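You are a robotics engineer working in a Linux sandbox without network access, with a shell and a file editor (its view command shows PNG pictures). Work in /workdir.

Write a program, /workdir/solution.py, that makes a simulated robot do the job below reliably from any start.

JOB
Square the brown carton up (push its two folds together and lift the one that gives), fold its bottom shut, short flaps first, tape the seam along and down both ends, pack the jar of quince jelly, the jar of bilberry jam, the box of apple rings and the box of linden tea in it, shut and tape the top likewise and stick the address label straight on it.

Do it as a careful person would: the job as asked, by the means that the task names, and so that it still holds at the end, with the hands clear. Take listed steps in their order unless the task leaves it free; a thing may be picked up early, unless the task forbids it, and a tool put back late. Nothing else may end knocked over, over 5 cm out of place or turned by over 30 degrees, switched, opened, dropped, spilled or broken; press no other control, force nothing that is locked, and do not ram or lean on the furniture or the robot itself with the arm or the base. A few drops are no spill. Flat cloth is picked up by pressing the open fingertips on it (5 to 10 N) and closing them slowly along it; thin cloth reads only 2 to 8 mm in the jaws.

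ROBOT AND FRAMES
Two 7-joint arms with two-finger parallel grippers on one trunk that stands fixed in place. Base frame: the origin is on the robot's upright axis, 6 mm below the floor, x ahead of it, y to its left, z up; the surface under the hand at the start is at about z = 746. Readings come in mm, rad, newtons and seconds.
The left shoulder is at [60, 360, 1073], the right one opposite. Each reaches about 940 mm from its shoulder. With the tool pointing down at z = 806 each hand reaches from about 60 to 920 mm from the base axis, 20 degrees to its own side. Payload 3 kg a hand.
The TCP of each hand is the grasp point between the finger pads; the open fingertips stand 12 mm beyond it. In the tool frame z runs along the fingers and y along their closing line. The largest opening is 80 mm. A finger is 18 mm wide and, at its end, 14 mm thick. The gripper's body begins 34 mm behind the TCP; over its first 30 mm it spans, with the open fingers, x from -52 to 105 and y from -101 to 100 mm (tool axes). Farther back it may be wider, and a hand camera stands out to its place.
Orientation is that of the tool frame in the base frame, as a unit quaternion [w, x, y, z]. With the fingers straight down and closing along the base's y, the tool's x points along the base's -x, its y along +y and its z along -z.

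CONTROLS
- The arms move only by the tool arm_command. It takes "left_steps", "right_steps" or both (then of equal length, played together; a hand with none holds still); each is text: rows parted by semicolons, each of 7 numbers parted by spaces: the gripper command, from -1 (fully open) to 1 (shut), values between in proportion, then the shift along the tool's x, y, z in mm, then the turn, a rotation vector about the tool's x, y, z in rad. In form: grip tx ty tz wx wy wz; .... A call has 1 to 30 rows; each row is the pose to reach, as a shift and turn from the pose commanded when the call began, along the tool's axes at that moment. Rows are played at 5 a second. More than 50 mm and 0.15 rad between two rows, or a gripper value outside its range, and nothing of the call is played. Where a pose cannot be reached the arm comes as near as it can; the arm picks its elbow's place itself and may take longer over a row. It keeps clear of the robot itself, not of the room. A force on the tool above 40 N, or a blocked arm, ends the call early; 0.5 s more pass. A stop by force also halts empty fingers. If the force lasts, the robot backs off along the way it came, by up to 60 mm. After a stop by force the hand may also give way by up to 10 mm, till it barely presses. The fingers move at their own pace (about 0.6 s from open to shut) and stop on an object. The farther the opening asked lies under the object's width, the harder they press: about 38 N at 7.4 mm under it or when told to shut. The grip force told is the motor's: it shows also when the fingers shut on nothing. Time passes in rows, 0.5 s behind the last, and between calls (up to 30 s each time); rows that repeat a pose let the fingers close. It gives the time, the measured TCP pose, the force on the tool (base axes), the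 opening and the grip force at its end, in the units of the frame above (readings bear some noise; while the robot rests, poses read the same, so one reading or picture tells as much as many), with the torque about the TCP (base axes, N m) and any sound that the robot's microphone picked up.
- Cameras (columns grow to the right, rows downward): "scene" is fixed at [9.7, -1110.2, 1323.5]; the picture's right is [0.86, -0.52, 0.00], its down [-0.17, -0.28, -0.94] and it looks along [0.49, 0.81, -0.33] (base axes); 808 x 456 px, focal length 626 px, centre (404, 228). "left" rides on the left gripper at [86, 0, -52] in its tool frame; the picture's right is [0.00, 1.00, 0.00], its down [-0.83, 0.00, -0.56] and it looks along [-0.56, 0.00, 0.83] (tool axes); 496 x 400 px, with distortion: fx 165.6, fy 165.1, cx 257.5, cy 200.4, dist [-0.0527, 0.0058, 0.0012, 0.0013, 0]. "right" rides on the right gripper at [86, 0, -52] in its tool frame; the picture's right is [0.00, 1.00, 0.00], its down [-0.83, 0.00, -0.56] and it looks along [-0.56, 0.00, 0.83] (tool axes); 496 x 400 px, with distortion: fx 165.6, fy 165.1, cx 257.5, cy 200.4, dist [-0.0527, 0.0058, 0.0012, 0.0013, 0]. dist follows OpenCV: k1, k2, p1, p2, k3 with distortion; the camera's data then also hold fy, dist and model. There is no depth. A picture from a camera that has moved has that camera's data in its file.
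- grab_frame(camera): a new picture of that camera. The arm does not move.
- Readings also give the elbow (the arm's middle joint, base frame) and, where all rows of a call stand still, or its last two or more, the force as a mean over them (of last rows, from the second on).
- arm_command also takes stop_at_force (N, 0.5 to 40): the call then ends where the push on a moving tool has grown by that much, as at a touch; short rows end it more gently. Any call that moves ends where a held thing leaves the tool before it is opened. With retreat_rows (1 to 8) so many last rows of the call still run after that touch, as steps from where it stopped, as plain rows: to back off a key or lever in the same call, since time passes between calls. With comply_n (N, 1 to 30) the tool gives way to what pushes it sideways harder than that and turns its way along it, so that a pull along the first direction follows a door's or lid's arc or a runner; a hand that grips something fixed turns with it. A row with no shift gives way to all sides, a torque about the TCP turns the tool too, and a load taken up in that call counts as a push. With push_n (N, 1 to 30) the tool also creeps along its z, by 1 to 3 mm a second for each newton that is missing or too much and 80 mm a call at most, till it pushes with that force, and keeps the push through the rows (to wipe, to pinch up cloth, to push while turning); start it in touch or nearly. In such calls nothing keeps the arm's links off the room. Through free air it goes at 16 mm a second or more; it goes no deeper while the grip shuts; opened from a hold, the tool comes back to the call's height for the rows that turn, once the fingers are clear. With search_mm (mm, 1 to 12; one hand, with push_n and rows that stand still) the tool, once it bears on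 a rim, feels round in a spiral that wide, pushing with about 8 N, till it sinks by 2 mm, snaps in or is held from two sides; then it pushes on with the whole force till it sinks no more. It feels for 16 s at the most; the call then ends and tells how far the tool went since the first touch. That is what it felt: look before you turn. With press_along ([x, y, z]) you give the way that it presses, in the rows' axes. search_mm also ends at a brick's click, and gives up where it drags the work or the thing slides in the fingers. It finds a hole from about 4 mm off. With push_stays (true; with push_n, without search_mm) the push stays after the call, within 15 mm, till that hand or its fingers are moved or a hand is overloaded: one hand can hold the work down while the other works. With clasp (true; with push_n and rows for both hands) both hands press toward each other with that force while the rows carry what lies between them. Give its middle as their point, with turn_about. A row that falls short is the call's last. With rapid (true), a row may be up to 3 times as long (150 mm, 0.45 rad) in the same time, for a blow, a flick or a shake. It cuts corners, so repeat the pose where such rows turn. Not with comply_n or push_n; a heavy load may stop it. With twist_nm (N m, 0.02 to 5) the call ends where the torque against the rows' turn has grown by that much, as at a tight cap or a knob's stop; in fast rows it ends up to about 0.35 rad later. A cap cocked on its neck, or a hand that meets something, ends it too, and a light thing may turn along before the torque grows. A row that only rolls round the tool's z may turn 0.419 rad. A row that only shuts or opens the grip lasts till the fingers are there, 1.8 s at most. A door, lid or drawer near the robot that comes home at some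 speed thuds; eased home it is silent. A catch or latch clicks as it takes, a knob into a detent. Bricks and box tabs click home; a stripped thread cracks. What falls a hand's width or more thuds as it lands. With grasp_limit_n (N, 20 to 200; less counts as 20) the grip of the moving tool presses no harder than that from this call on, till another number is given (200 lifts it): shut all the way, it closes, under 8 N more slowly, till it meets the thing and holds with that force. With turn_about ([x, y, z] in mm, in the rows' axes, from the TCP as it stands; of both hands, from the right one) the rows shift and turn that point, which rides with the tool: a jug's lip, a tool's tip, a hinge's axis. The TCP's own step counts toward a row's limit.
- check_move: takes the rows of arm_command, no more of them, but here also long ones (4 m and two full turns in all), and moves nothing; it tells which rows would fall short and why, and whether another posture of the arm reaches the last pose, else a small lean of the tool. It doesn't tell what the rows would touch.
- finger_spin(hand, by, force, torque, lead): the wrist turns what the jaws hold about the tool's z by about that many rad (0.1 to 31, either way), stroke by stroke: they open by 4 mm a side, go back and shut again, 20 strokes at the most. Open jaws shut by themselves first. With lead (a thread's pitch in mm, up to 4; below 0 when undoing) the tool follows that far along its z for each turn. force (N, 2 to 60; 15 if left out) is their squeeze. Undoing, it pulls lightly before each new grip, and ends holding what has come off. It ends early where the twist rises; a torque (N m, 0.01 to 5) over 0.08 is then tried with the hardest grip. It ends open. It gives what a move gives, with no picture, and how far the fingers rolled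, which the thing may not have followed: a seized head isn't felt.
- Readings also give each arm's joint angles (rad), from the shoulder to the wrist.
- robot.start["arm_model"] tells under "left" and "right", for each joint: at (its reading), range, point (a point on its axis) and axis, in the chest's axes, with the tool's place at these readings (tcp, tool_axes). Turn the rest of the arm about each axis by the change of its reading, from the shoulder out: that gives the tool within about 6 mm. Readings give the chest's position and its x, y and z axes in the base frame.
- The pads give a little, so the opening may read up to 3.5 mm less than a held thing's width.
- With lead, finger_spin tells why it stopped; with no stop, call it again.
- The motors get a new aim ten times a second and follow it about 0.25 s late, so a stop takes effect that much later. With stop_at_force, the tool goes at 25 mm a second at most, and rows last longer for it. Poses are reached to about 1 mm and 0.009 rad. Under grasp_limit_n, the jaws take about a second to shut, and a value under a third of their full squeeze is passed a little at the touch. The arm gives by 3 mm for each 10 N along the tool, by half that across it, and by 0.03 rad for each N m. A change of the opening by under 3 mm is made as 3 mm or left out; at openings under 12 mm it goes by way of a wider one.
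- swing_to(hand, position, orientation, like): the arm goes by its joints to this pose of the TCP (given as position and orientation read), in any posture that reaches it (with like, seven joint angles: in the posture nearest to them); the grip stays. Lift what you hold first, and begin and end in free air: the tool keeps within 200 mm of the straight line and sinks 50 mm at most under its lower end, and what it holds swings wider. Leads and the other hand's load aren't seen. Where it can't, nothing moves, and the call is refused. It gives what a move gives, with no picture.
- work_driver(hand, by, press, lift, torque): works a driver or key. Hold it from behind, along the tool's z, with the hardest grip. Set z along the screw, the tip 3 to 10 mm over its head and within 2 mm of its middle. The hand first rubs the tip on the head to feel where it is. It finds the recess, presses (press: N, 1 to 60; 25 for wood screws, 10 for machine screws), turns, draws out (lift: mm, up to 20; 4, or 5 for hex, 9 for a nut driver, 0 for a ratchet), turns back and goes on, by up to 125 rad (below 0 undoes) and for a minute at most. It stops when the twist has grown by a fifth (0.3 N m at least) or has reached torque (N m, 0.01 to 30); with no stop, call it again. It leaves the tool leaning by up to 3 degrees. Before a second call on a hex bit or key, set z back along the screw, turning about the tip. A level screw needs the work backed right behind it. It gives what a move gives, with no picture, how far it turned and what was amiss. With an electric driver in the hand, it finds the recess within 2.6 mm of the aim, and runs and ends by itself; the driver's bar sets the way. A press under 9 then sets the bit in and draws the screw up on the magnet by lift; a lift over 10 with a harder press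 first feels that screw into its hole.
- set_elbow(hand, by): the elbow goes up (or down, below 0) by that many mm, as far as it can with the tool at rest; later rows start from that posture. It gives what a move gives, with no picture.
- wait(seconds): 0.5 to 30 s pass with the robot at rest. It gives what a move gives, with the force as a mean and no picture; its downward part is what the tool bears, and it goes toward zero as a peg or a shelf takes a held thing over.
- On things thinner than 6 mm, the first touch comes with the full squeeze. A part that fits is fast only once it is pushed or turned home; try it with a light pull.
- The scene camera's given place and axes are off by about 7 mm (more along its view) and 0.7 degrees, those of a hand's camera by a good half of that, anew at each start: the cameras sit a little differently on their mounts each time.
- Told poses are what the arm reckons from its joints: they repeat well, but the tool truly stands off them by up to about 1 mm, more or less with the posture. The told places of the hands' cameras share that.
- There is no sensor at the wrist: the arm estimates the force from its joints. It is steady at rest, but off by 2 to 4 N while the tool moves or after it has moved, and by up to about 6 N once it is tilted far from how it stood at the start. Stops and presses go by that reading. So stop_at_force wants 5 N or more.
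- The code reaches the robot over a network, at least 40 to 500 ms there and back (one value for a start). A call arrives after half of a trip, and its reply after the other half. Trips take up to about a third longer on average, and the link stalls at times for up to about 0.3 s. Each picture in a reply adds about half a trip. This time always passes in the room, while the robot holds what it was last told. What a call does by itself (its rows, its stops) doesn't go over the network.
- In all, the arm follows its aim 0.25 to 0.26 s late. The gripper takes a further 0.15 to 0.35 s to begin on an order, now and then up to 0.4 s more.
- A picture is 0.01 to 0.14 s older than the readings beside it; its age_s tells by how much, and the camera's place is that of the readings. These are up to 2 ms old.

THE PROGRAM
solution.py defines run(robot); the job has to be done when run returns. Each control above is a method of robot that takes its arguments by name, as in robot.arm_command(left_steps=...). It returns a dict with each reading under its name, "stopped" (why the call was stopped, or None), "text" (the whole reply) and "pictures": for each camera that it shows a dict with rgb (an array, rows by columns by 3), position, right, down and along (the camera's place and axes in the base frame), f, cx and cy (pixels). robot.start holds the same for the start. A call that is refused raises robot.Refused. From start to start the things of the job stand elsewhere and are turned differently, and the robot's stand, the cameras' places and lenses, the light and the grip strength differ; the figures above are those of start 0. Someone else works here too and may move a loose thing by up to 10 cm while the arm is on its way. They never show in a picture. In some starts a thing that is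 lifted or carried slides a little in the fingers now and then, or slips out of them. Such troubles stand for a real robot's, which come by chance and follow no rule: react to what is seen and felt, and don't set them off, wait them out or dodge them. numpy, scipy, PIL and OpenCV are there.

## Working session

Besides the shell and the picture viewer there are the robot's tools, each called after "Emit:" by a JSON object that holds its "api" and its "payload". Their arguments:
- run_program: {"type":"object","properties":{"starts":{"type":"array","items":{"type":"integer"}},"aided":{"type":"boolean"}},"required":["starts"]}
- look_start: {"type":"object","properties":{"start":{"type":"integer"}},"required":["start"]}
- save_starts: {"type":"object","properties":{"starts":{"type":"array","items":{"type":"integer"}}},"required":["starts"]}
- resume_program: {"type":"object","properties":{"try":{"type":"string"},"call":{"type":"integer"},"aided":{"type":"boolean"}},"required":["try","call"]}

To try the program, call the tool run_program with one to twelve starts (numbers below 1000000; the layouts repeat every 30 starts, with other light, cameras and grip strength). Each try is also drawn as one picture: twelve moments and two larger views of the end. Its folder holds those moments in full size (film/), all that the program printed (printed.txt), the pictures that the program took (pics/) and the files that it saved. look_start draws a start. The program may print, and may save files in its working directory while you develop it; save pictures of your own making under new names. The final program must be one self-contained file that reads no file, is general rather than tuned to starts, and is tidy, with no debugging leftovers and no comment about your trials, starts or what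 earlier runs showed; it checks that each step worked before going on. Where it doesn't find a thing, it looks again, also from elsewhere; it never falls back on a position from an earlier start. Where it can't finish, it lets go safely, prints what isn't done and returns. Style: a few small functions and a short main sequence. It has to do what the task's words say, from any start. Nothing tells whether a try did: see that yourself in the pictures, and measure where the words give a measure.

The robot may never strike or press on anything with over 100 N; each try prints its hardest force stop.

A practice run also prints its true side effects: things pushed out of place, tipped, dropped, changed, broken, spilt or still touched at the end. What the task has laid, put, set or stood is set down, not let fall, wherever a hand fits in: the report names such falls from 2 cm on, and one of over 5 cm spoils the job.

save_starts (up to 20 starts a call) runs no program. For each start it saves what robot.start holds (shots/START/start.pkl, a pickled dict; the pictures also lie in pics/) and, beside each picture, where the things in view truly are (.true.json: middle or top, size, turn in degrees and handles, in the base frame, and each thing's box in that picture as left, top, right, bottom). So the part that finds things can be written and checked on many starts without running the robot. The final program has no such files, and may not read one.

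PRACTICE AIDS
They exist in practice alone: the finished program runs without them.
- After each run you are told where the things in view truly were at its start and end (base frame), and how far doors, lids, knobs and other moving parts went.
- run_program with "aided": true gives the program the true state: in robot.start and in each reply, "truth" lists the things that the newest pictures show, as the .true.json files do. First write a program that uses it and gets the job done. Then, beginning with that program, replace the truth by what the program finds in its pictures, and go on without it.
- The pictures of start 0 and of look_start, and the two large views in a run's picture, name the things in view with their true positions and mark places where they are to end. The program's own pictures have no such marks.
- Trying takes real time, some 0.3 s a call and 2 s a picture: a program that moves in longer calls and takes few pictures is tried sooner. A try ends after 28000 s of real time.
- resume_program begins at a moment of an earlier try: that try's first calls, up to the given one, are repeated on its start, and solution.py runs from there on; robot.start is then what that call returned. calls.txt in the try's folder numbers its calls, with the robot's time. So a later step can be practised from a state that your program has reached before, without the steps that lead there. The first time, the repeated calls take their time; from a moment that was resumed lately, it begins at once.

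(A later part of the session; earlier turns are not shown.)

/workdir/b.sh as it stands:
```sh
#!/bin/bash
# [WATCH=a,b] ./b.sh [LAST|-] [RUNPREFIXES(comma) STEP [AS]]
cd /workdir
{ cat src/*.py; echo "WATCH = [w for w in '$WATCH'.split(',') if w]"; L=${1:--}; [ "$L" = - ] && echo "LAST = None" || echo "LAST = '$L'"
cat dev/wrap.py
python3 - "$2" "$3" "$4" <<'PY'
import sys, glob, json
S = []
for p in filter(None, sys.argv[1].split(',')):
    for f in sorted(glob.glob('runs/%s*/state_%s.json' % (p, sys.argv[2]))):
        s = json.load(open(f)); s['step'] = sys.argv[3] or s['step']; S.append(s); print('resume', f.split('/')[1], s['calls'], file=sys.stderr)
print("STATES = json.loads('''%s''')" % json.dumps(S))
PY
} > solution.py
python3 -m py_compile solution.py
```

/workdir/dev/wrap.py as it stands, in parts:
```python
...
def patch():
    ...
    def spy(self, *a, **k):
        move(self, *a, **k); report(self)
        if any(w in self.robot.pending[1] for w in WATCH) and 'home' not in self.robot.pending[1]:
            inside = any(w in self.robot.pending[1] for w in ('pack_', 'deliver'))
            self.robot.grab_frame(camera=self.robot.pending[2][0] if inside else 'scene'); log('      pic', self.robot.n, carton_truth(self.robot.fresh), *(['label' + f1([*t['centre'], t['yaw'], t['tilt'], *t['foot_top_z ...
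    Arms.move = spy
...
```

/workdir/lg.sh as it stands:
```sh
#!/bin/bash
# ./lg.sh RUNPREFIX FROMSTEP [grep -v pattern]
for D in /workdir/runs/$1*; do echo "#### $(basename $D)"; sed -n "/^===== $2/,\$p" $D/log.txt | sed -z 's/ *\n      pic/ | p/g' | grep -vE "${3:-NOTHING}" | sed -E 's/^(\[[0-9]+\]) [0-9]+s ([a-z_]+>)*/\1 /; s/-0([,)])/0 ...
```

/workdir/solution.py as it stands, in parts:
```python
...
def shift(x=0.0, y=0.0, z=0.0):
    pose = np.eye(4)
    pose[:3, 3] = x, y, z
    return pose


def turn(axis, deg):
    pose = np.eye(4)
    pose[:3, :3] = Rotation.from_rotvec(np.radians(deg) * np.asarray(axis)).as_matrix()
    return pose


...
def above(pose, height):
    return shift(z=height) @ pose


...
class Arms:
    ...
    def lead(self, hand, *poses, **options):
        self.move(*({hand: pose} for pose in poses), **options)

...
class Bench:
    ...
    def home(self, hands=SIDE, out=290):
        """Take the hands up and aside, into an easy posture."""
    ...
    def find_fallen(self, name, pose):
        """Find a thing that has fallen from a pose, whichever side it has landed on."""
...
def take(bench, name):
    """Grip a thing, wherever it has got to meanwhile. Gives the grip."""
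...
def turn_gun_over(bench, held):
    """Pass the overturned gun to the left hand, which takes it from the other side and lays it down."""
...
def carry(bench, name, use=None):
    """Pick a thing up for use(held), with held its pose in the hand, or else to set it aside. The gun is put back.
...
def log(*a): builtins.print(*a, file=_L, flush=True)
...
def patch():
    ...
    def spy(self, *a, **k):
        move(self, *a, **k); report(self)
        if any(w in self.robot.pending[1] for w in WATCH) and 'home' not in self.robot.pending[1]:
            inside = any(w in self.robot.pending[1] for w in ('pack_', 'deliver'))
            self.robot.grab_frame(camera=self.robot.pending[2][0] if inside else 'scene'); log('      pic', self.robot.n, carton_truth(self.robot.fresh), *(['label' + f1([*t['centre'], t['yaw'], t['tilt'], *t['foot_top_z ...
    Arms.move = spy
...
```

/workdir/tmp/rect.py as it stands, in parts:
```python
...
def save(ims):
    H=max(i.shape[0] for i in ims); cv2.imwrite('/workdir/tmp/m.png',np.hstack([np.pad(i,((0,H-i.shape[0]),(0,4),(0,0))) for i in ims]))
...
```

```bash
cd /workdir && ./lg.sh 079 flip | cut -c1-200 | head -90
```

```text
#### 079_start21
===== flip call 20 t 17.2
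[24] travel:972 R(483,-464,842) g80 
 [25] see tape gun True (.54,.54) (507.7,-446.0,0.4) true (510,-445,762,0,0)
[26] travel:953 R(466,-464,803) g42 
 [27] see tape gun True (.23,.21) (511.4,-443.8,1.3) true (510,-445,762,0,0)
[28] feel:500 R(470,-462,758) g42 
[29] grip:959 R(470,-462,758) g30 
[30] close_in:960 R(486,-461,758) g30 
[31] grip:961 R(486,-461,758) g22 
[32] flip:1676 R(486,-462,857) g22 
[33] travel:1680 R(494,-436,908) g22 
[34] flip:1683 R(494,-607,968) g80 
===== trial call 34 t 70.2
CHECK fallen tape gun (0.08,0.12) False (306,125,51) (511.4,-443.8,1.3) true ['(443,-403,820,156,90)']
FAILED the tape gun has fallen out of sight
===== end call 57 t 93.6
END w=2 flat(510.9,-30.6,-5.0)
#### 079_start52
===== flip call 20 t 16.6
[24] travel:972 R(582,-464,849) g80 
 [25] see tape gun True (.48,.47) (608.9,-448.4,-4.8) true (610,-448,769,-5,0)
[26] travel:953 R(565,-462,810) g42 
 [27] see tape gun True (.18,.18) (612.8,-445.5,-3.2) true (610,-448,769,-5,0)
[28] feel:500 R(569,-459,765) g42 
[29] grip:959 R(569,-459,765) g30 
[30] close_in:960 R(586,-461,765) g30 
[31] grip:961 R(585,-461,765) g22 
[32] flip:1676 R(586,-461,864) e(0,0,0) F(0,0,-6) g22 
[33] travel:1680 R(596,-438,916) e(0,0,2) F(2,1,4) g22 
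[34] flip:1683 R(595,-609,975) g80 
===== trial call 34 t 70.4
CHECK fallen tape gun (0.08,0.18) False (306,125,51) (612.8,-445.5,-3.2) true ['(564,-420,827,128,90)']
FAILED the tape gun has fallen out of sight
===== end call 57 t 93.5
END w=2 flat(526.0,-42.2,-3.0)
```

```bash
cd /workdir && rm -f tmp/m.png; ./show.py 079_start52 2 400 scene:-1 right:-1
```

```text
(no output)
```

View /workdir/tmp/m.png

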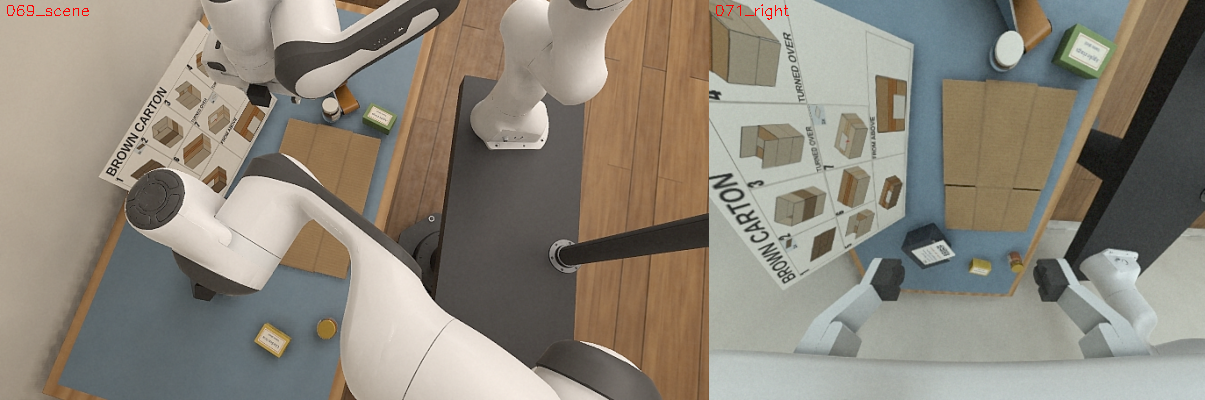

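```bash
cd /workdir && rm -f tmp/m.png; ./show.py 079_start52 3 400 right:-8 right:-5 right:-4; cp tmp/m.png tmp/m1.png;  ./show.py 079_start21 3 400 right:-8 right:-5 right:-4; python3 -c "
from PIL import Image
a,b=Image.open('tmp/m1.png'),Image.open('tmp/m.png');c=Image.new('RGB',(a.width,a.height*2));c.paste(a,(0,0));c.paste(b,(0,a.height));c.save('tmp/m.png')"
```

```text
(no output)
```

View /workdir/tmp/m.png

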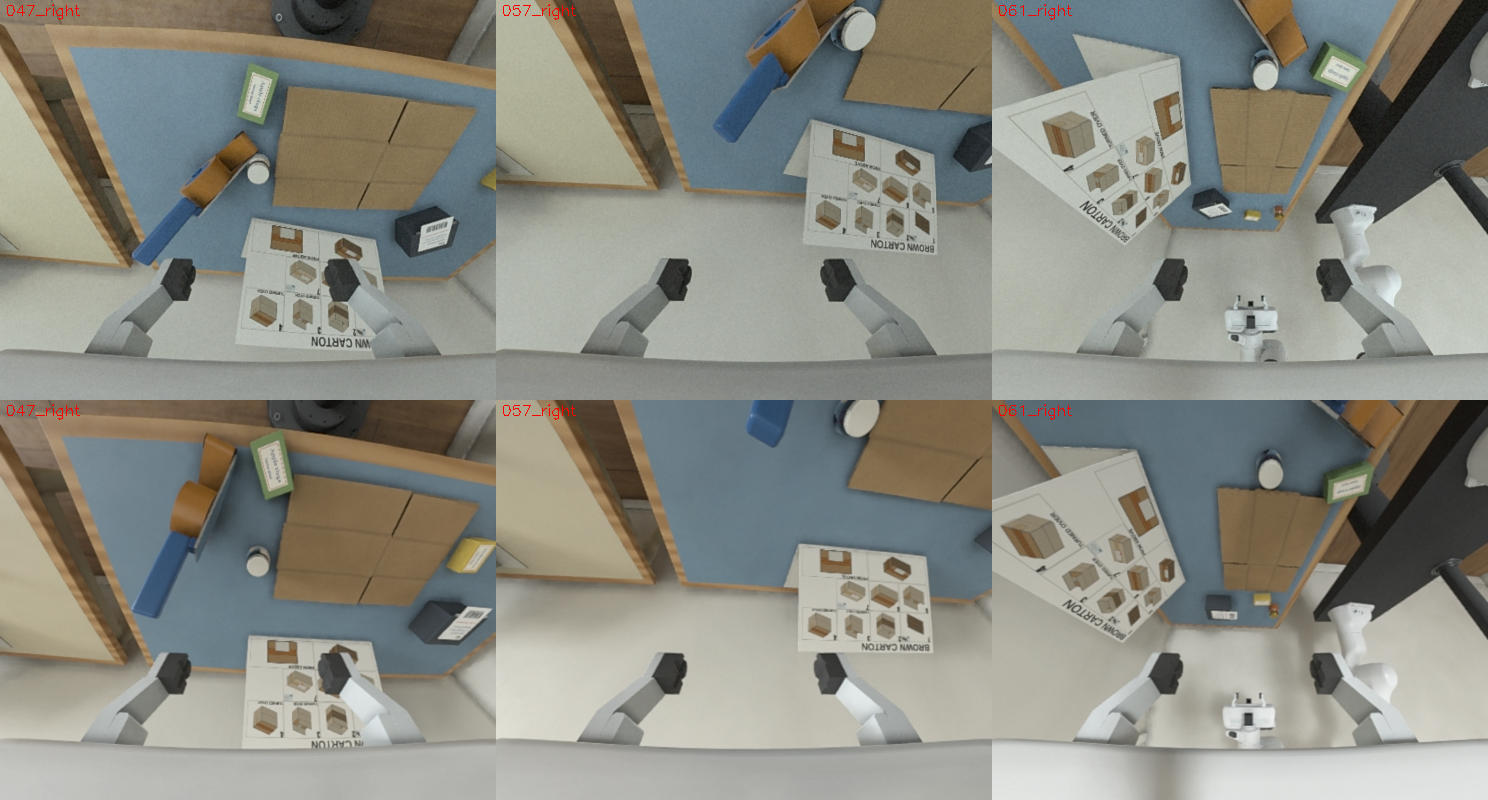

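```bash
cd /workdir && cat > dev/x22.py <<'E'
def flip(bench):
    arms = bench.arms
    bench.home()
    g = take(bench, 'tape gun'); held = inv(g) @ bench.at['tape gun']
    arms.lead('right', above(g, 100), speed=100)
    turn_gun_over(bench, held @ shift(0, -17, 29) @ turn(X, 180) @ shift(0, 17, -29))
def trial(bench):
    origin = bench.at['tape gun']
    try:
        bench.find_fallen('tape gun', origin)
        carry(bench, 'tape gun')
    except Failed as e: log('FAILED', e)
E
WATCH=turn_gun_over,set_down ./b.sh; { cat dev/x22.py; echo "STEPS=[survey,flip,trial]"; } >> solution.py; sed -i "s/if t and 'over' in self.robot.pending\[1\]/if t/; s/carton_truth(self.robot.fresh), \*(\['label/*(['label/" solution.py
```

```text
(no output)
```

Emit:
{"api": "run_program", "payload": {"starts": [52], "aided": true}}

```text
start 52: the program ran to its end; ended at 312 s after 199 calls; force stops 0; side effects: none; picture: runs/080_start52/film.png
truly, at the start (base frame, mm): brown carton middle [530.0, 43.0, 742.0], turned -93.0 degrees; jar of quince jelly middle [423.0, 295.0, 771.0], turned 111.0 degrees; brown carton inside top [486.0, 45.0, 829.0], turned -93.0 degrees; jar of bilberry jam middle [535.0, -299.0, 771.0], turned -97.0 degrees; box of apple rings middle [391.0, -293.0, 760.0], turned -108.0 degrees; box of linden tea middle [551.0, 348.0, 758.0], turned -110.0 degrees; address label middle [705.0, 192.0, 816.0], turned -64.0 degrees; leaflet middle [842.0, -126.0, 873.0], turned -103.0 degrees; brown carton back top flap middle [614.0, -133.0, 752.0], turned to 0.0 degrees (shut 90.0, open 0.0); label feeder middle [728.0, 203.0, 778.0], turned -64.0 degrees; brown carton back wall middle [520.0, -127.0, 752.0], turned to 178.0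 degrees (shut 90.0, open 0.0); brown carton front top flap middle [624.0, 37.0, 742.0], turned to 0.0 degrees (shut 90.0, open 0.0); brown carton left top flap middle [622.0, 72.0, 749.0], turned to 0.0 degrees (shut 90.0, open 0.0); brown carton back bottom flap middle [426.0, -121.0, 752.0], turned to 0.0 degrees (shut 90.0, open 0.0); brown carton left wall middle [532.0, 78.0, 749.0], turned to 2.0 degrees (shut 90.0, open 0.0); blue tape gun middle [610.0, -448.0, 769.0], turned -5.0 degrees
truly, at the end (base frame, mm): brown carton middle [540.0, 38.0, 747.0], turned -92.0 degrees; jar of quince jelly middle [423.0, 295.0, 771.0], turned 111.0 degrees; brown carton inside top [495.0, 37.0, 833.0], turned -92.0 degrees; jar of bilberry jam middle [535.0, -299.0, 771.0], turned -97.0 degrees; box of apple rings middle [391.0, -293.0, 760.0], turned -108.0 degrees; box of linden tea middle [551.0, 348.0, 758.0], turned -110.0 degrees; address label middle [705.0, 192.0, 816.0], turned -64.0 degrees; brown carton back bottom flap middle [439.0, -128.0, 751.0], turned to -0.4 degrees (shut 90.0, open 0.0); brown carton back wall middle [533.0, -132.0, 750.0], turned to 178.0 degrees (shut 90.0, open 0.0); brown carton left bottom flap middle [452.0, 76.0, 754.0], turned to 0.2 degrees (shut 90.0, open 0.0); brown carton back top flap middle [627.0, -136.0, 750.0], turned to 0.6 degrees (shut 90.0, open 0.0); brown carton left wall middle [542.0, 73.0, 755.0], turned to 2.0 degrees (shut 90.0, open 0.0); label feeder middle [728.0, 203.0, 778.0], turned -64.0 degrees; brown carton front bottom flap middle [446.0, 42.0, 746.0], turned to 0.1 degrees (shut 90.0, open 0.0); brown carton left top flap middle [632.0, 69.0, 755.0], turned to 0.2 degrees (shut 90.0, open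 0.0); blue tape gun middle [709.0, -151.0, 779.0], turned -1.0 degrees
truly, parts that move: brown carton back top flap turns from 90 (shut) to 0 (open) degrees: 0 at the start, 0 to 0.6 on the way, 0.6 at the end; brown carton back wall turns from 90 (shut) to 0 (open) degrees: 178 at the start, 178 to 178 on the way, 178 at the end; brown carton front top flap turns from 90 (shut) to 0 (open) degrees: 0 at the start, 0 to 0.1 on the way, 0.1 at the end; brown carton left top flap turns from 90 (shut) to 0 (open) degrees: 0 at the start, 0 to 0.2 on the way, 0.2 at the end; brown carton back bottom flap turns from 90 (shut) to 0 (open) degrees: 0 at the start, -0.4 to 0 on the way, -0.4 at the end; brown carton left wall turns from 90 (shut) to 0 (open) degrees: 2 at the start, 2 to 2 on the way, 2 at the end; brown carton left bottom flap turns from 90 (shut) to 0 (open) degrees: 0 at the start, 0 to 0.2 on the way, 0.2 at the end; brown carton front bottom flap turns from 90 (shut) to 0 (open) degrees: 0 at the start, 0 to 0.1 on the way, 0.1 at the end
```

```bash
cd /workdir && ./lg.sh 080 flip | cut -c1-200 | head -70
```

```text
#### 080_start52
===== flip call 20 t 16.8
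[24] travel:972 R(582,-464,850) g80 
 [25] see tape gun True (.43,.46) (608.6,-448.0,-4.8) true (610,-448,769,-5,0)
[26] travel:953 R(565,-461,810) g42 
 [27] see tape gun True (.19,.18) (611.9,-446.0,-3.5) true (610,-448,769,-5,0)
[28] feel:500 R(569,-459,765) g42 
[29] grip:959 R(569,-459,765) g30 
[30] close_in:960 R(585,-461,766) g30 
[31] grip:961 R(584,-461,766) g22 
[32] flip:1676 R(585,-461,866) e(0,0,0) F(-2,1,-7) g22 
[33] travel:1018 L(717,-39,1109) g80 R(717,-117,1025) e(0,0,-1) F(0,2,-6) g22 | p 34 gun(734,-120,997,85,90)
[35] turn_gun_over:1019 L(717,-124,1078) g80 | p 36 gun(734,-120,997,77,90)
[37] grip:1020 L(717,-124,1078) g22 | p 38 gun(734,-120,997,140,90)
[39] grip:512 R(718,-117,1026) g44 | p 40 gun(734,-121,996,155,90)
[41] let_go:513 R(717,-184,1044) g44 | p 42 gun(734,-121,996,155,90)
[43] turn_gun_over:1026 R(717,-335,1044) g80 | p 44 gun(734,-121,996,155,90)
[47] travel:987 L(622,-166,804) e(0,1,-2) F(0,0,0) g22 | p 48 gun(703,-183,805,0,179)
[49] feel:500 L(622,-167,767) g22 | p 50 gun(703,-184,769,0,180)
[51] grip:512 L(622,-167,766) g44 | p 52 gun(703,-184,769,0,180)
[53] let_go:513 L(599,-167,832) g44 | p 54 gun(703,-184,770,1,180)
===== trial call 57 t 100.6
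CHECK fallen tape gun (0.28,0.50) True (309,125,65) (702.1,-184.5,-1.6) true ['(703,-184,770,1,180)']
[85] travel:972 R(654,-166,851) g80 
 [86] see tape gun True (.40,.41) (701.3,-185.3,0.3) true (703,-184,770,1,180)
[87] travel:953 R(636,-169,810) g42 
 [88] see tape gun True (.39,.36) (699.9,-185.3,0.3) true (703,-184,770,1,180)
[89] feel:500 R(635,-169,766) g42 
[90] grip:959 R(635,-169,766) g30 
[91] close_in:960 R(651,-168,766) g30 
[92] grip:961 R(651,-168,766) g22 
[93] carry:1043 R(651,-169,866) e(0,0,0) F(-1,3,-7) g22 
[94] travel:1018 L(717,-39,1110) g80 R(717,-123,1049) g22 | p 95 gun(700,-122,997,88,86)
[96] turn_gun_over:1019 L(717,-124,1078) g80 | p 97 gun(700,-122,997,87,86)
[98] grip:1020 L(717,-125,1078) g22 | p 99 gun(700,-122,997,90,86)
[100] grip:512 R(717,-123,1049) g44 | p 101 gun(701,-122,996,88,86)
[102] let_go:513 R(717,-189,1074) g44 | p 103 gun(701,-122,996,88,86)
[104] turn_gun_over:1026 R(717,-338,1073) g80 | p 105 gun(700,-122,996,88,86)
[108] travel:987 L(622,-167,807) g22 | p 109 gun(703,-150,807,0,3)
[110] feel:500 L(622,-168,773) e(0,-1,7) F(3,-1,5) g22 | p 111 gun(703,-150,770,0,1)
[112] grip:512 L(623,-168,771) e(1,0,5) F(2,0,0) g44 | p 113 gun(703,-150,769,0,0)
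[114] let_go:513 L(598,-167,832) g44 | p 115 gun(703,-150,769,0,0)
[119] travel:972 R(674,-167,850) g80 
 [120] see tape gun True (.52,.51) (701.4,-151.0,-0.3) true (703,-150,769,0,0)
[121] travel:953 R(660,-167,810) g42 
 [122] see tape gun True (.21,.21) (704.6,-148.3,1.1) true (703,-150,769,0,0)
[123] feel:500 R(663,-165,766) g42 
[124] grip:959 R(663,-165,765) g30 
[125] close_in:960 R(679,-166,765) g30 
[126] grip:961 R(679,-166,765) g22 
[127] carry:1043 R(680,-166,866) g0 ## stopped in row 6 (right hand): the held thing left the tool; the commanded pose is now the measured one
 q [[0.133, -0.4, 0.035, 2.489, 0.012, 1.049, 0.162], [0.29, 0.501, 0.012, 2.021, -0.215, 0.375, 0.471]]
CHECK fallen tape gun (0.46,0.16) False (306,125,51) (710.0,-146.9,-3.9) true ['(709,-151,779,-1,10)']
[154] travel:972 R(682,-162,850) g80 
 [155] see tape gun True (.25,.20) (709.1,-149.9,-1.8) true (709,-151,779,-1,10)
[156] travel:953 R(666,-166,810) g42 
 [157] see tape gun False (.19,.20) (709.1,-149.9,-1.8) true (709,-151,779,-1,10)
[158] grip:512 R(666,-166,810) g64 
[159] let_go:513 R(648,-165,878) g64 
 [164] see tape gun True (.60,.59) (714.2,-146.6,-4.2) true (709,-151,779,-1,10)
[165] travel:972 R(687,-162,850) g80 
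 [166] see tape gun True (.26,.20) (709.5,-150.0,-1.7) true (709,-151,779,-1,10)
[167] travel:953 R(668,-165,810) g42 
 [168] see tape gun False (.21,.21) (709.5,-150.0,-1.7) true (709,-151,779,-1,10)
[169] grip:512 R(667,-165,810) g64 
[170] let_go:513 R(648,-165,878) g64 
 [175] see tape gun True (.53,.54) (714.2,-146.2,-3.9) true (709,-151,779,-1,10)
[176] travel:972 R(687,-161,850) g80 
 [177] see tape gun False (.24,.20) (714.2,-146.2,-3.9) true (709,-151,779,-1,10)
 [182] see tape gun True (.54,.53) (715.0,-146.5,-3.8) true (709,-151,779,-1,10)
```

```bash
cd /workdir && ./b.sh
```

```text
(no output)
```

Emit:
{"api": "run_program", "payload": {"starts": [45,46,49,52,57,59,60,63,64,69,71,73], "aided": true}}

```text
start 45: the program ran to its end; ended at 442 s after 209 calls; force stops 0; side effects: none; picture: runs/081_start45/film.png
truly, at the start (base frame, mm): brown carton middle [612.0, 16.0, 735.0], turned -91.0 degrees; jar of quince jelly middle [807.0, 4.0, 764.0], turned 26.0 degrees; brown carton inside top [567.0, 17.0, 821.0], turned -91.0 degrees; jar of bilberry jam middle [778.0, -317.0, 764.0], turned 4.0 degrees; box of apple rings middle [537.0, -330.0, 753.0], turned 19.0 degrees; box of linden tea middle [574.0, 313.0, 751.0], turned 155.0 degrees; address label middle [746.0, 316.0, 808.0], turned -105.0 degrees; brown carton back bottom flap middle [515.0, -152.0, 745.0], turned to 0.0 degrees (shut 90.0, open 0.0); brown carton right bottom flap middle [518.0, -187.0, 738.0], turned to -0.0 degrees (shut 90.0, open 0.0); brown carton back wall middle [608.0, -154.0, 745.0], turned to 178.0 degrees (shut 90.0, open 0.0); brown carton right wall middle [608.0, -189.0, 738.0], turned to 2.0 degrees (shut 90.0, open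 0.0); brown carton left bottom flap middle [523.0, 53.0, 742.0], turned to 0.0 degrees (shut 90.0, open 0.0); brown carton back top flap middle [702.0, -156.0, 745.0], turned to 0.0 degrees (shut 90.0, open 0.0); brown carton left wall middle [613.0, 51.0, 742.0], turned to 2.0 degrees (shut 90.0, open 0.0); brown carton right top flap middle [698.0, -191.0, 738.0], turned to -0.0 degrees (shut 90.0, open 0.0); label feeder middle [771.0, 309.0, 770.0], turned -105.0 degrees
truly, at the end (base frame, mm): brown carton middle [571.0, -8.0, 869.0], turned 5.0 degrees; jar of quince jelly middle [760.0, 460.0, 764.0], turned -4.0 degrees; brown carton inside top [563.0, 78.0, 914.0], turned 5.0 degrees; jar of bilberry jam middle [778.0, -317.0, 764.0], turned 4.0 degrees; box of apple rings middle [661.0, -600.0, 753.0], turned 19.0 degrees; box of linden tea middle [640.0, 480.0, 751.0], turned 125.0 degrees; address label middle [746.0, 316.0, 808.0], turned -105.0 degrees; brown carton back bottom flap middle [565.0, 132.0, 947.0], turned to 52.1 degrees (shut 90.0, open 0.0); brown carton back wall middle [562.0, 165.0, 869.0], turned to 92.1 degrees (shut 90.0, open 0.0); brown carton left bottom flap middle [488.0, 70.0, 917.0], turned to 88.9 degrees (shut 90.0, open 0.0); brown carton left wall middle [445.0, 68.0, 869.0], turned to 87.9 degrees (shut 90.0, open 0.0); brown carton front bottom flap middle [568.0, 26.0, 947.0], turned to 52.2 degrees (shut 90.0, open 0.0); brown carton right bottom flap middle [644.0, 87.0, 917.0], turned to 88.9 degrees (shut 90.0, open 0.0); brown carton back top flap middle [562.0, 165.0, 776.0], turned to 0.0 degrees (shut 90.0, open 0.0); brown carton left top flap middle [445.0, 68.0, 780.0], turned to -0.0 degrees (shut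 90.0, open 0.0); brown carton front top flap middle [571.0, -7.0, 776.0], turned to 0.8 degrees (shut 90.0, open 0.0)
truly, parts that move: brown carton back bottom flap turns from 90 (shut) to 0 (open) degrees: 0 at the start, -1.5 to 90.3 on the way, 52.1 at the end; brown carton right bottom flap turns from 90 (shut) to 0 (open) degrees: -0 at the start, -0 to 93.9 on the way, 88.9 at the end; brown carton back wall turns from 90 (shut) to 0 (open) degrees: 178 at the start, 85.2 to 178 on the way, 92.1 at the end; brown carton right wall turns from 90 (shut) to 0 (open) degrees: 2 at the start, 2 to 94.8 on the way, 87.9 at the end; brown carton left bottom flap turns from 90 (shut) to 0 (open) degrees: 0 at the start, 0 to 90 on the way, 88.9 at the end; brown carton back top flap turns from 90 (shut) to 0 (open) degrees: 0 at the start, -0.1 to 0.6 on the way, 0 at the end; brown carton left wall turns from 90 (shut) to 0 (open) degrees: 2 at the start, 2 to 94.8 on the way, 87.9 at the end; brown carton right top flap turns from 90 (shut) to 0 (open) degrees: -0 at the start, -0 to -0 on the way, 0 at the end
CRASH tape_bottom

start 46: the program ran to its end; ended at 435 s after 220 calls; force stops 0; side effects: none; picture: runs/081_start46/film.png
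truly, at the start (base frame, mm): brown carton middle [610.0, 17.0, 743.0], turned -69.0 degrees; jar of quince jelly middle [649.0, 253.0, 772.0], turned 54.0 degrees; brown carton inside top [568.0, 1.0, 830.0], turned -69.0 degrees; jar of bilberry jam middle [835.0, -336.0, 772.0], turned -18.0 degrees; box of apple rings middle [695.0, -337.0, 761.0], turned -63.0 degrees; box of linden tea middle [543.0, 240.0, 759.0], turned 170.0 degrees; address label middle [785.0, 201.0, 816.0], turned -107.0 degrees; brown carton back bottom flap middle [582.0, -175.0, 753.0], turned to 0.0 degrees (shut 90.0, open 0.0); brown carton right bottom flap middle [598.0, -207.0, 746.0], turned to -0.0 degrees (shut 90.0, open 0.0); brown carton back wall middle [670.0, -142.0, 753.0], turned to 178.0 degrees (shut 90.0, open 0.0); brown carton right wall middle [682.0, -175.0, 746.0], turned to 2.0 degrees (shut 90.0, open 0.0); label feeder middle [810.0, 193.0, 779.0], turned -107.0 degrees; brown carton front bottom flap middle [522.0, -16.0, 743.0], turned to 0.0 degrees (shut 90.0, open 0.0); brown carton left top flap middle [681.0, 81.0, 750.0], turned to 0.0 degrees (shut 90.0, open 0.0); brown carton left bottom flap middle [513.0, 18.0, 750.0], turned to 0.0 degrees (shut 90.0, open 0.0); brown carton back top flap middle [758.0, -109.0, 753.0], turned to 0.0 degrees (shut 90.0, open 0.0)
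truly, at the end (base frame, mm): brown carton middle [611.0, -73.0, 878.0], turned -2.0 degrees; jar of quince jelly middle [760.0, 360.0, 772.0], turned 54.0 degrees; jar of bilberry jam middle [663.0, -619.0, 772.0], turned -17.0 degrees; box of apple rings middle [739.0, -600.0, 761.0], turned -33.0 degrees; box of linden tea middle [720.0, 462.0, 759.0], turned 170.0 degrees; address label middle [785.0, 201.0, 816.0], turned -107.0 degrees; brown carton back bottom flap middle [621.0, 66.0, 955.0], turned to 52.0 degrees (shut 90.0, open 0.0); brown carton front bottom flap middle [612.0, -39.0, 955.0], turned to 52.1 degrees (shut 90.0, open 0.0); brown carton back wall middle [622.0, 100.0, 878.0], turned to 92.0 degrees (shut 90.0, open 0.0); brown carton left bottom flap middle [538.0, 15.0, 925.0], turned to 88.8 degrees (shut 90.0, open 0.0); brown carton left wall middle [495.0, 18.0, 878.0], turned to 88.0 degrees (shut 90.0, open 0.0); brown carton right bottom flap middle [695.0, 13.0, 925.0], turned to 88.8 degrees (shut 90.0, open 0.0); brown carton back top flap middle [622.0, 101.0, 784.0], turned to -0.3 degrees (shut 90.0, open 0.0); brown carton front top flap middle [611.0, -72.0, 784.0], turned to 0.7 degrees (shut 90.0, open 0.0); brown carton left top flap middle [495.0, 18.0, 788.0], turned to 0.0 degrees (shut 90.0, open 0.0)
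truly, parts that move: brown carton back bottom flap turns from 90 (shut) to 0 (open) degrees: 0 at the start, -1.5 to 90.3 on the way, 52 at the end; brown carton right bottom flap turns from 90 (shut) to 0 (open) degrees: -0 at the start, -0 to 94.2 on the way, 88.8 at the end; brown carton back wall turns from 90 (shut) to 0 (open) degrees: 178 at the start, 87.8 to 178 on the way, 92 at the end; brown carton right wall turns from 90 (shut) to 0 (open) degrees: 2 at the start, 2 to 92.3 on the way, 88 at the end; brown carton front bottom flap turns from 90 (shut) to 0 (open) degrees: 0 at the start, -2.5 to 90.3 on the way, 52.1 at the end; brown carton left top flap turns from 90 (shut) to 0 (open) degrees: 0 at the start, 0 to 0 on the way, 0 at the end; brown carton left bottom flap turns from 90 (shut) to 0 (open) degrees: 0 at the start, 0 to 90 on the way, 88.8 at the end; brown carton back top flap turns from 90 (shut) to 0 (open) degrees: 0 at the start, -0.3 to 0.7 on the way, -0.3 at the end
CRASH tape_bottom

start 49: the program ran to its end; ended at 344 s after 182 calls; force stops 0; side effects: none; picture: runs/081_start49/film.png
truly, at the start (base frame, mm): brown carton middle [485.0, 62.0, 737.0], turned -88.0 degrees; jar of quince jelly middle [327.0, 259.0, 766.0], turned 126.0 degrees; brown carton inside top [440.0, 61.0, 824.0], turned -88.0 degrees; jar of bilberry jam middle [518.0, -306.0, 766.0], turned -172.0 degrees; box of apple rings middle [599.0, -288.0, 755.0], turned 12.0 degrees; box of linden tea middle [373.0, 360.0, 753.0], turned -141.0 degrees; address label middle [614.0, 296.0, 811.0], turned -88.0 degrees; label feeder middle [639.0, 297.0, 773.0], turned -88.0 degrees; brown carton back top flap middle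 [583.0, -105.0, 747.0], turned to 0.0 degrees (shut 90.0, open 0.0); brown carton right wall middle [490.0, -143.0, 740.0], turned to 2.0 degrees (shut 90.0, open 0.0); brown carton back wall middle [490.0, -108.0, 747.0], turned to 178.0 degrees (shut 90.0, open 0.0); blue tape gun middle [532.0, -435.0, 764.0], turned 7.0 degrees; brown carton right bottom flap middle [401.0, -145.0, 740.0], turned to -0.0 degrees (shut 90.0, open 0.0); brown carton back bottom flap middle [396.0, -110.0, 747.0], turned to 0.0 degrees (shut 90.0, open 0.0); brown carton left wall middle [484.0, 97.0, 744.0], turned to 2.0 degrees (shut 90.0, open 0.0); brown carton left top flap middle [574.0, 100.0, 744.0], turned to 0.0 degrees (shut 90.0, open 0.0)
truly, at the end (base frame, mm): brown carton middle [521.0, 4.0, 872.0], turned 8.0 degrees; jar of quince jelly middle [327.0, 259.0, 766.0], turned 126.0 degrees; brown carton inside top [508.0, 90.0, 916.0], turned 8.0 degrees; jar of bilberry jam middle [740.0, -380.0, 766.0], turned -172.0 degrees; box of apple rings middle [660.0, -299.0, 755.0], turned 12.0 degrees; box of linden tea middle [373.0, 360.0, 753.0], turned -141.0 degrees; address label middle [614.0, 296.0, 811.0], turned -88.0 degrees; brown carton back bottom flap middle [506.0, 143.0, 949.0], turned to 52.0 degrees (shut 90.0, open 0.0); brown carton back wall middle [501.0, 177.0, 872.0], turned to 92.1 degrees (shut 90.0, open 0.0); brown carton left bottom flap middle [434.0, 77.0, 920.0], turned to 88.8 degrees (shut 90.0, open 0.0); brown carton right bottom flap middle [589.0, 104.0, 919.0], turned to 88.8 degrees (shut 90.0, open 0.0); brown carton front bottom flap middle [516.0, 38.0, 949.0], turned to 52.1 degrees (shut 90.0, open 0.0); brown carton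 left wall middle [391.0, 73.0, 872.0], turned to 87.9 degrees (shut 90.0, open 0.0); brown carton back top flap middle [502.0, 176.0, 778.0], turned to 1.5 degrees (shut 90.0, open 0.0); label feeder middle [639.0, 297.0, 773.0], turned -88.0 degrees; blue tape gun middle [532.0, -435.0, 764.0], turned 7.0 degrees
truly, parts that move: brown carton back top flap turns from 90 (shut) to 0 (open) degrees: 0 at the start, -0.1 to 1.5 on the way, 1.5 at the end; brown carton right wall turns from 90 (shut) to 0 (open) degrees: 2 at the start, 2 to 95.3 on the way, 87.9 at the end; brown carton back wall turns from 90 (shut) to 0 (open) degrees: 178 at the start, 84.7 to 178 on the way, 92.1 at the end; brown carton right bottom flap turns from 90 (shut) to 0 (open) degrees: -0 at the start, -0 to 92.8 on the way, 88.8 at the end; brown carton back bottom flap turns from 90 (shut) to 0 (open) degrees: 0 at the start, -1.5 to 90.3 on the way, 52 at the end; brown carton left wall turns from 90 (shut) to 0 (open) degrees: 2 at the start, 2 to 95.3 on the way, 87.9 at the end; brown carton left top flap turns from 90 (shut) to 0 (open) degrees: 0 at the start, 0 to 0 on the way, 0 at the end; brown carton front top flap turns from 90 (shut) to 0 (open) degrees: 0 at the start, 0 to 0.7 on the way, -0 at the end
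CRASH tape_bottom

start 52: the program ran to its end; ended at 368 s after 201 calls; force stops 0; side effects: none; picture: runs/081_start52/film.png
truly, at the start (base frame, mm): brown carton middle [530.0, 43.0, 742.0], turned -93.0 degrees; jar of quince jelly middle [423.0, 295.0, 771.0], turned 111.0 degrees; brown carton inside top [486.0, 45.0, 829.0], turned -93.0 degrees; jar of bilberry jam middle [535.0, -299.0, 771.0], turned -97.0 degrees; box of apple rings middle [391.0, -293.0, 760.0], turned -108.0 degrees; box of linden tea middle [551.0, 348.0, 758.0], turned -110.0 degrees; address label middle [705.0, 192.0, 816.0], turned -64.0 degrees; leaflet middle [842.0, -126.0, 873.0], turned -103.0 degrees; brown carton back top flap middle [614.0, -133.0, 752.0], turned to 0.0 degrees (shut 90.0, open 0.0); label feeder middle [728.0, 203.0, 778.0], turned -64.0 degrees; brown carton back wall middle [520.0, -127.0, 752.0], turned to 178.0 degrees (shut 90.0, open 0.0); brown carton front top flap middle [624.0, 37.0, 742.0], turned to 0.0 degrees (shut 90.0, open 0.0); brown carton left top flap middle [622.0, 72.0, 749.0], turned to 0.0 degrees (shut 90.0, open 0.0); brown carton back bottom flap middle [426.0, -121.0, 752.0], turned to 0.0 degrees (shut 90.0, open 0.0); brown carton left wall middle [532.0, 78.0, 749.0], turned to 2.0 degrees (shut 90.0, open 0.0); blue tape gun middle [610.0, -448.0, 769.0], turned -5.0 degrees
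truly, at the end (base frame, mm): brown carton middle [516.0, -16.0, 877.0], turned 8.0 degrees; jar of quince jelly middle [679.0, 341.0, 772.0], turned 111.0 degrees; brown carton inside top [504.0, 70.0, 922.0], turned 8.0 degrees; jar of bilberry jam middle [781.0, -418.0, 772.0], turned -67.0 degrees; box of apple rings middle [559.0, -560.0, 760.0], turned -78.0 degrees; box of linden tea middle [551.0, 348.0, 758.0], turned -110.0 degrees; address label middle [705.0, 192.0, 816.0], turned -64.0 degrees; brown carton back bottom flap middle [503.0, 123.0, 954.0], turned to 51.9 degrees (shut 90.0, open 0.0); brown carton back wall middle [498.0, 157.0, 877.0], turned to 92.2 degrees (shut 90.0, open 0.0); brown carton left bottom flap middle [429.0, 58.0, 925.0], turned to 88.9 degrees (shut 90.0, open 0.0); brown carton right bottom flap middle [585.0, 83.0, 925.0], turned to 88.9 degrees (shut 90.0, open 0.0); brown carton front bottom flap middle [511.0, 18.0, 954.0], turned to 52.0 degrees (shut 90.0, open 0.0); brown carton left wall middle [386.0, 54.0, 877.0], turned to 87.8 degrees (shut 90.0, open 0.0); brown carton back top flap middle [498.0, 156.0, 783.0], turned to 0.7 degrees (shut 90.0, open 0.0); brown carton left top flap middle [386.0, 54.0, 787.0], turned to -0.0 degrees (shut 90.0, open 0.0); blue tape gun middle [610.0, -448.0, 769.0], turned -5.0 degrees
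truly, parts that move: brown carton back top flap turns from 90 (shut) to 0 (open) degrees: 0 at the start, 0 to 1 on the way, 0.7 at the end; brown carton back wall turns from 90 (shut) to 0 (open) degrees: 178 at the start, 85 to 178 on the way, 92.2 at the end; brown carton front top flap turns from 90 (shut) to 0 (open) degrees: 0 at the start, 0 to 1 on the way, 0.2 at the end; brown carton left top flap turns from 90 (shut) to 0 (open) degrees: 0 at the start, 0 to 0 on the way, -0 at the end; brown carton back bottom flap turns from 90 (shut) to 0 (open) degrees: 0 at the start, -1.5 to 90.3 on the way, 51.9 at the end; brown carton left wall turns from 90 (shut) to 0 (open) degrees: 2 at the start, 2 to 95 on the way, 87.8 at the end; brown carton left bottom flap turns from 90 (shut) to 0 (open) degrees: 0 at the start, 0 to 90 on the way, 88.9 at the end; brown carton front bottom flap turns from 90 (shut) to 0 (open) degrees: 0 at the start, -2.2 to 90.3 on the way, 52 at the end
CRASH tape_bottom

start 57: the program ran to its end; ended at 425 s after 221 calls; force stops 0; side effects: none; picture: runs/081_start57/film.png
truly, at the start (base frame, mm): jar of quince jelly middle [572.0, 381.0, 776.0], turned 12.0 degrees; brown carton inside top [616.0, 38.0, 834.0], turned -91.0 degrees; jar of bilberry jam middle [439.0, -158.0, 776.0], turned 94.0 degrees; box of apple rings middle [740.0, -323.0, 765.0], turned -144.0 degrees; box of linden tea middle [469.0, 52.0, 763.0], turned 103.0 degrees; address label middle [769.0, 268.0, 820.0], turned -133.0 degrees; brown carton back bottom flap middle [563.0, -131.0, 757.0], turned to 0.0 degrees (shut 90.0, open 0.0); brown carton right bottom flap middle [566.0, -166.0, 750.0], turned to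 -0.0 degrees (shut 90.0, open 0.0); brown carton back wall middle [657.0, -133.0, 757.0], turned to 178.0 degrees (shut 90.0, open 0.0); brown carton right wall middle [656.0, -168.0, 750.0], turned to 2.0 degrees (shut 90.0, open 0.0); brown carton right top flap middle [746.0, -170.0, 750.0], turned to -0.0 degrees (shut 90.0, open 0.0); brown carton back top flap middle [751.0, -135.0, 757.0], turned to 0.0 degrees (shut 90.0, open 0.0); brown carton left bottom flap middle [572.0, 74.0, 754.0], turned to 0.0 degrees (shut 90.0, open 0.0); brown carton front bottom flap middle [567.0, 39.0, 747.0], turned to 0.0 degrees (shut 90.0, open 0.0); brown carton left wall middle [662.0, 72.0, 754.0], turned to 2.0 degrees (shut 90.0, open 0.0); label feeder middle [788.0, 251.0, 783.0], turned -133.0 degrees
truly, at the end (base frame, mm): brown carton middle [564.0, -16.0, 882.0], turned 5.0 degrees; jar of quince jelly middle [679.0, 379.0, 776.0], turned 12.0 degrees; brown carton inside top [556.0, 70.0, 926.0], turned 5.0 degrees; jar of bilberry jam middle [482.0, -460.0, 776.0], turned 94.0 degrees; box of apple rings middle [779.0, -400.0, 765.0], turned -84.0 degrees; box of linden tea middle [618.0, 480.0, 763.0], turned 73.0 degrees; address label middle [769.0, 268.0, 820.0], turned -133.0 degrees; brown carton back bottom flap middle [557.0, 123.0, 959.0], turned to 51.9 degrees (shut 90.0, open 0.0); brown carton back wall middle [554.0, 157.0, 882.0], turned to 91.9 degrees (shut 90.0, open 0.0); brown carton left bottom flap middle [481.0, 62.0, 929.0], turned to 88.8 degrees (shut 90.0, open 0.0); brown carton right bottom flap middle [637.0, 79.0, 929.0], turned to 88.8 degrees (shut 90.0, open 0.0); brown carton front bottom flap middle [561.0, 18.0,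 959.0], turned to 52.0 degrees (shut 90.0, open 0.0); brown carton left wall middle [438.0, 59.0, 882.0], turned to 88.1 degrees (shut 90.0, open 0.0); brown carton back top flap middle [554.0, 157.0, 788.0], turned to 0.9 degrees (shut 90.0, open 0.0); brown carton left top flap middle [438.0, 59.0, 792.0], turned to -0.0 degrees (shut 90.0, open 0.0); brown carton front top flap middle [564.0, -16.0, 788.0], turned to 0.1 degrees (shut 90.0, open 0.0)
truly, parts that move: brown carton back bottom flap turns from 90 (shut) to 0 (open) degrees: 0 at the start, -1.5 to 90.3 on the way, 51.9 at the end; brown carton right bottom flap turns from 90 (shut) to 0 (open) degrees: -0 at the start, -0 to 91.8 on the way, 88.8 at the end; brown carton back wall turns from 90 (shut) to 0 (open) degrees: 178 at the start, 85.1 to 178 on the way, 91.9 at the end; brown carton right wall turns from 90 (shut) to 0 (open) degrees: 2 at the start, 2 to 94.9 on the way, 88.1 at the end; brown carton right top flap turns from 90 (shut) to 0 (open) degrees: -0 at the start, -0 to -0 on the way, 0 at the end; brown carton back top flap turns from 90 (shut) to 0 (open) degrees: 0 at the start, 0 to 0.9 on the way, 0.9 at the end; brown carton left bottom flap turns from 90 (shut) to 0 (open) degrees: 0 at the start, 0 to 90 on the way, 88.8 at the end; brown carton front bottom flap turns from 90 (shut) to 0 (open) degrees: 0 at the start, -2 to 90.3 on the way, 52 at the end
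CRASH tape_bottom

start 59: the program ran to its end; ended at 381 s after 192 calls; force stops 0; side effects: none; picture: runs/081_start59/film.png
truly, at the start (base frame, mm): jar of quince jelly middle [781.0, 180.0, 772.0], turned -47.0 degrees; brown carton inside top [504.0, 88.0, 829.0], turned -100.0 degrees; jar of bilberry jam middle [763.0, -151.0, 772.0], turned 106.0 degrees; box of apple rings middle [460.0, -288.0, 761.0], turned -100.0 degrees; box of linden tea middle [525.0, 306.0, 759.0], turned 132.0 degrees; address label middle [806.0, 325.0, 816.0], turned -112.0 degrees; brown carton left bottom flap middle [465.0, 131.0, 750.0], turned to 0.0 degrees (shut 90.0, open 0.0); brown carton left wall middle [554.0, 115.0, 750.0], turned to 2.0 degrees (shut 90.0, open 0.0); brown carton front bottom flap middle [455.0, 97.0, 743.0], turned to 0.0 degrees (shut 90.0, open 0.0); brown carton back top flap middle [609.0, -104.0, 752.0], turned to 0.0 degrees (shut 90.0, open 0.0); brown carton right top flap middle [599.0, -138.0, 746.0], turned to -0.0 degrees (shut 90.0, open 0.0); brown carton back wall middle [517.0, -87.0, 752.0], turned to 178.0 degrees (shut 90.0, open 0.0); brown carton right wall middle [511.0, -122.0, 746.0], turned to 2.0 degrees (shut 90.0, open 0.0); brown carton left top flap middle [642.0, 99.0, 750.0], turned to 0.0 degrees (shut 90.0, open 0.0); brown carton back bottom flap middle [425.0, -70.0, 752.0], turned to 0.0 degrees (shut 90.0, open 0.0); brown carton right bottom flap middle [422.0, -105.0, 746.0], turned to -0.0 degrees (shut 90.0, open 0.0)
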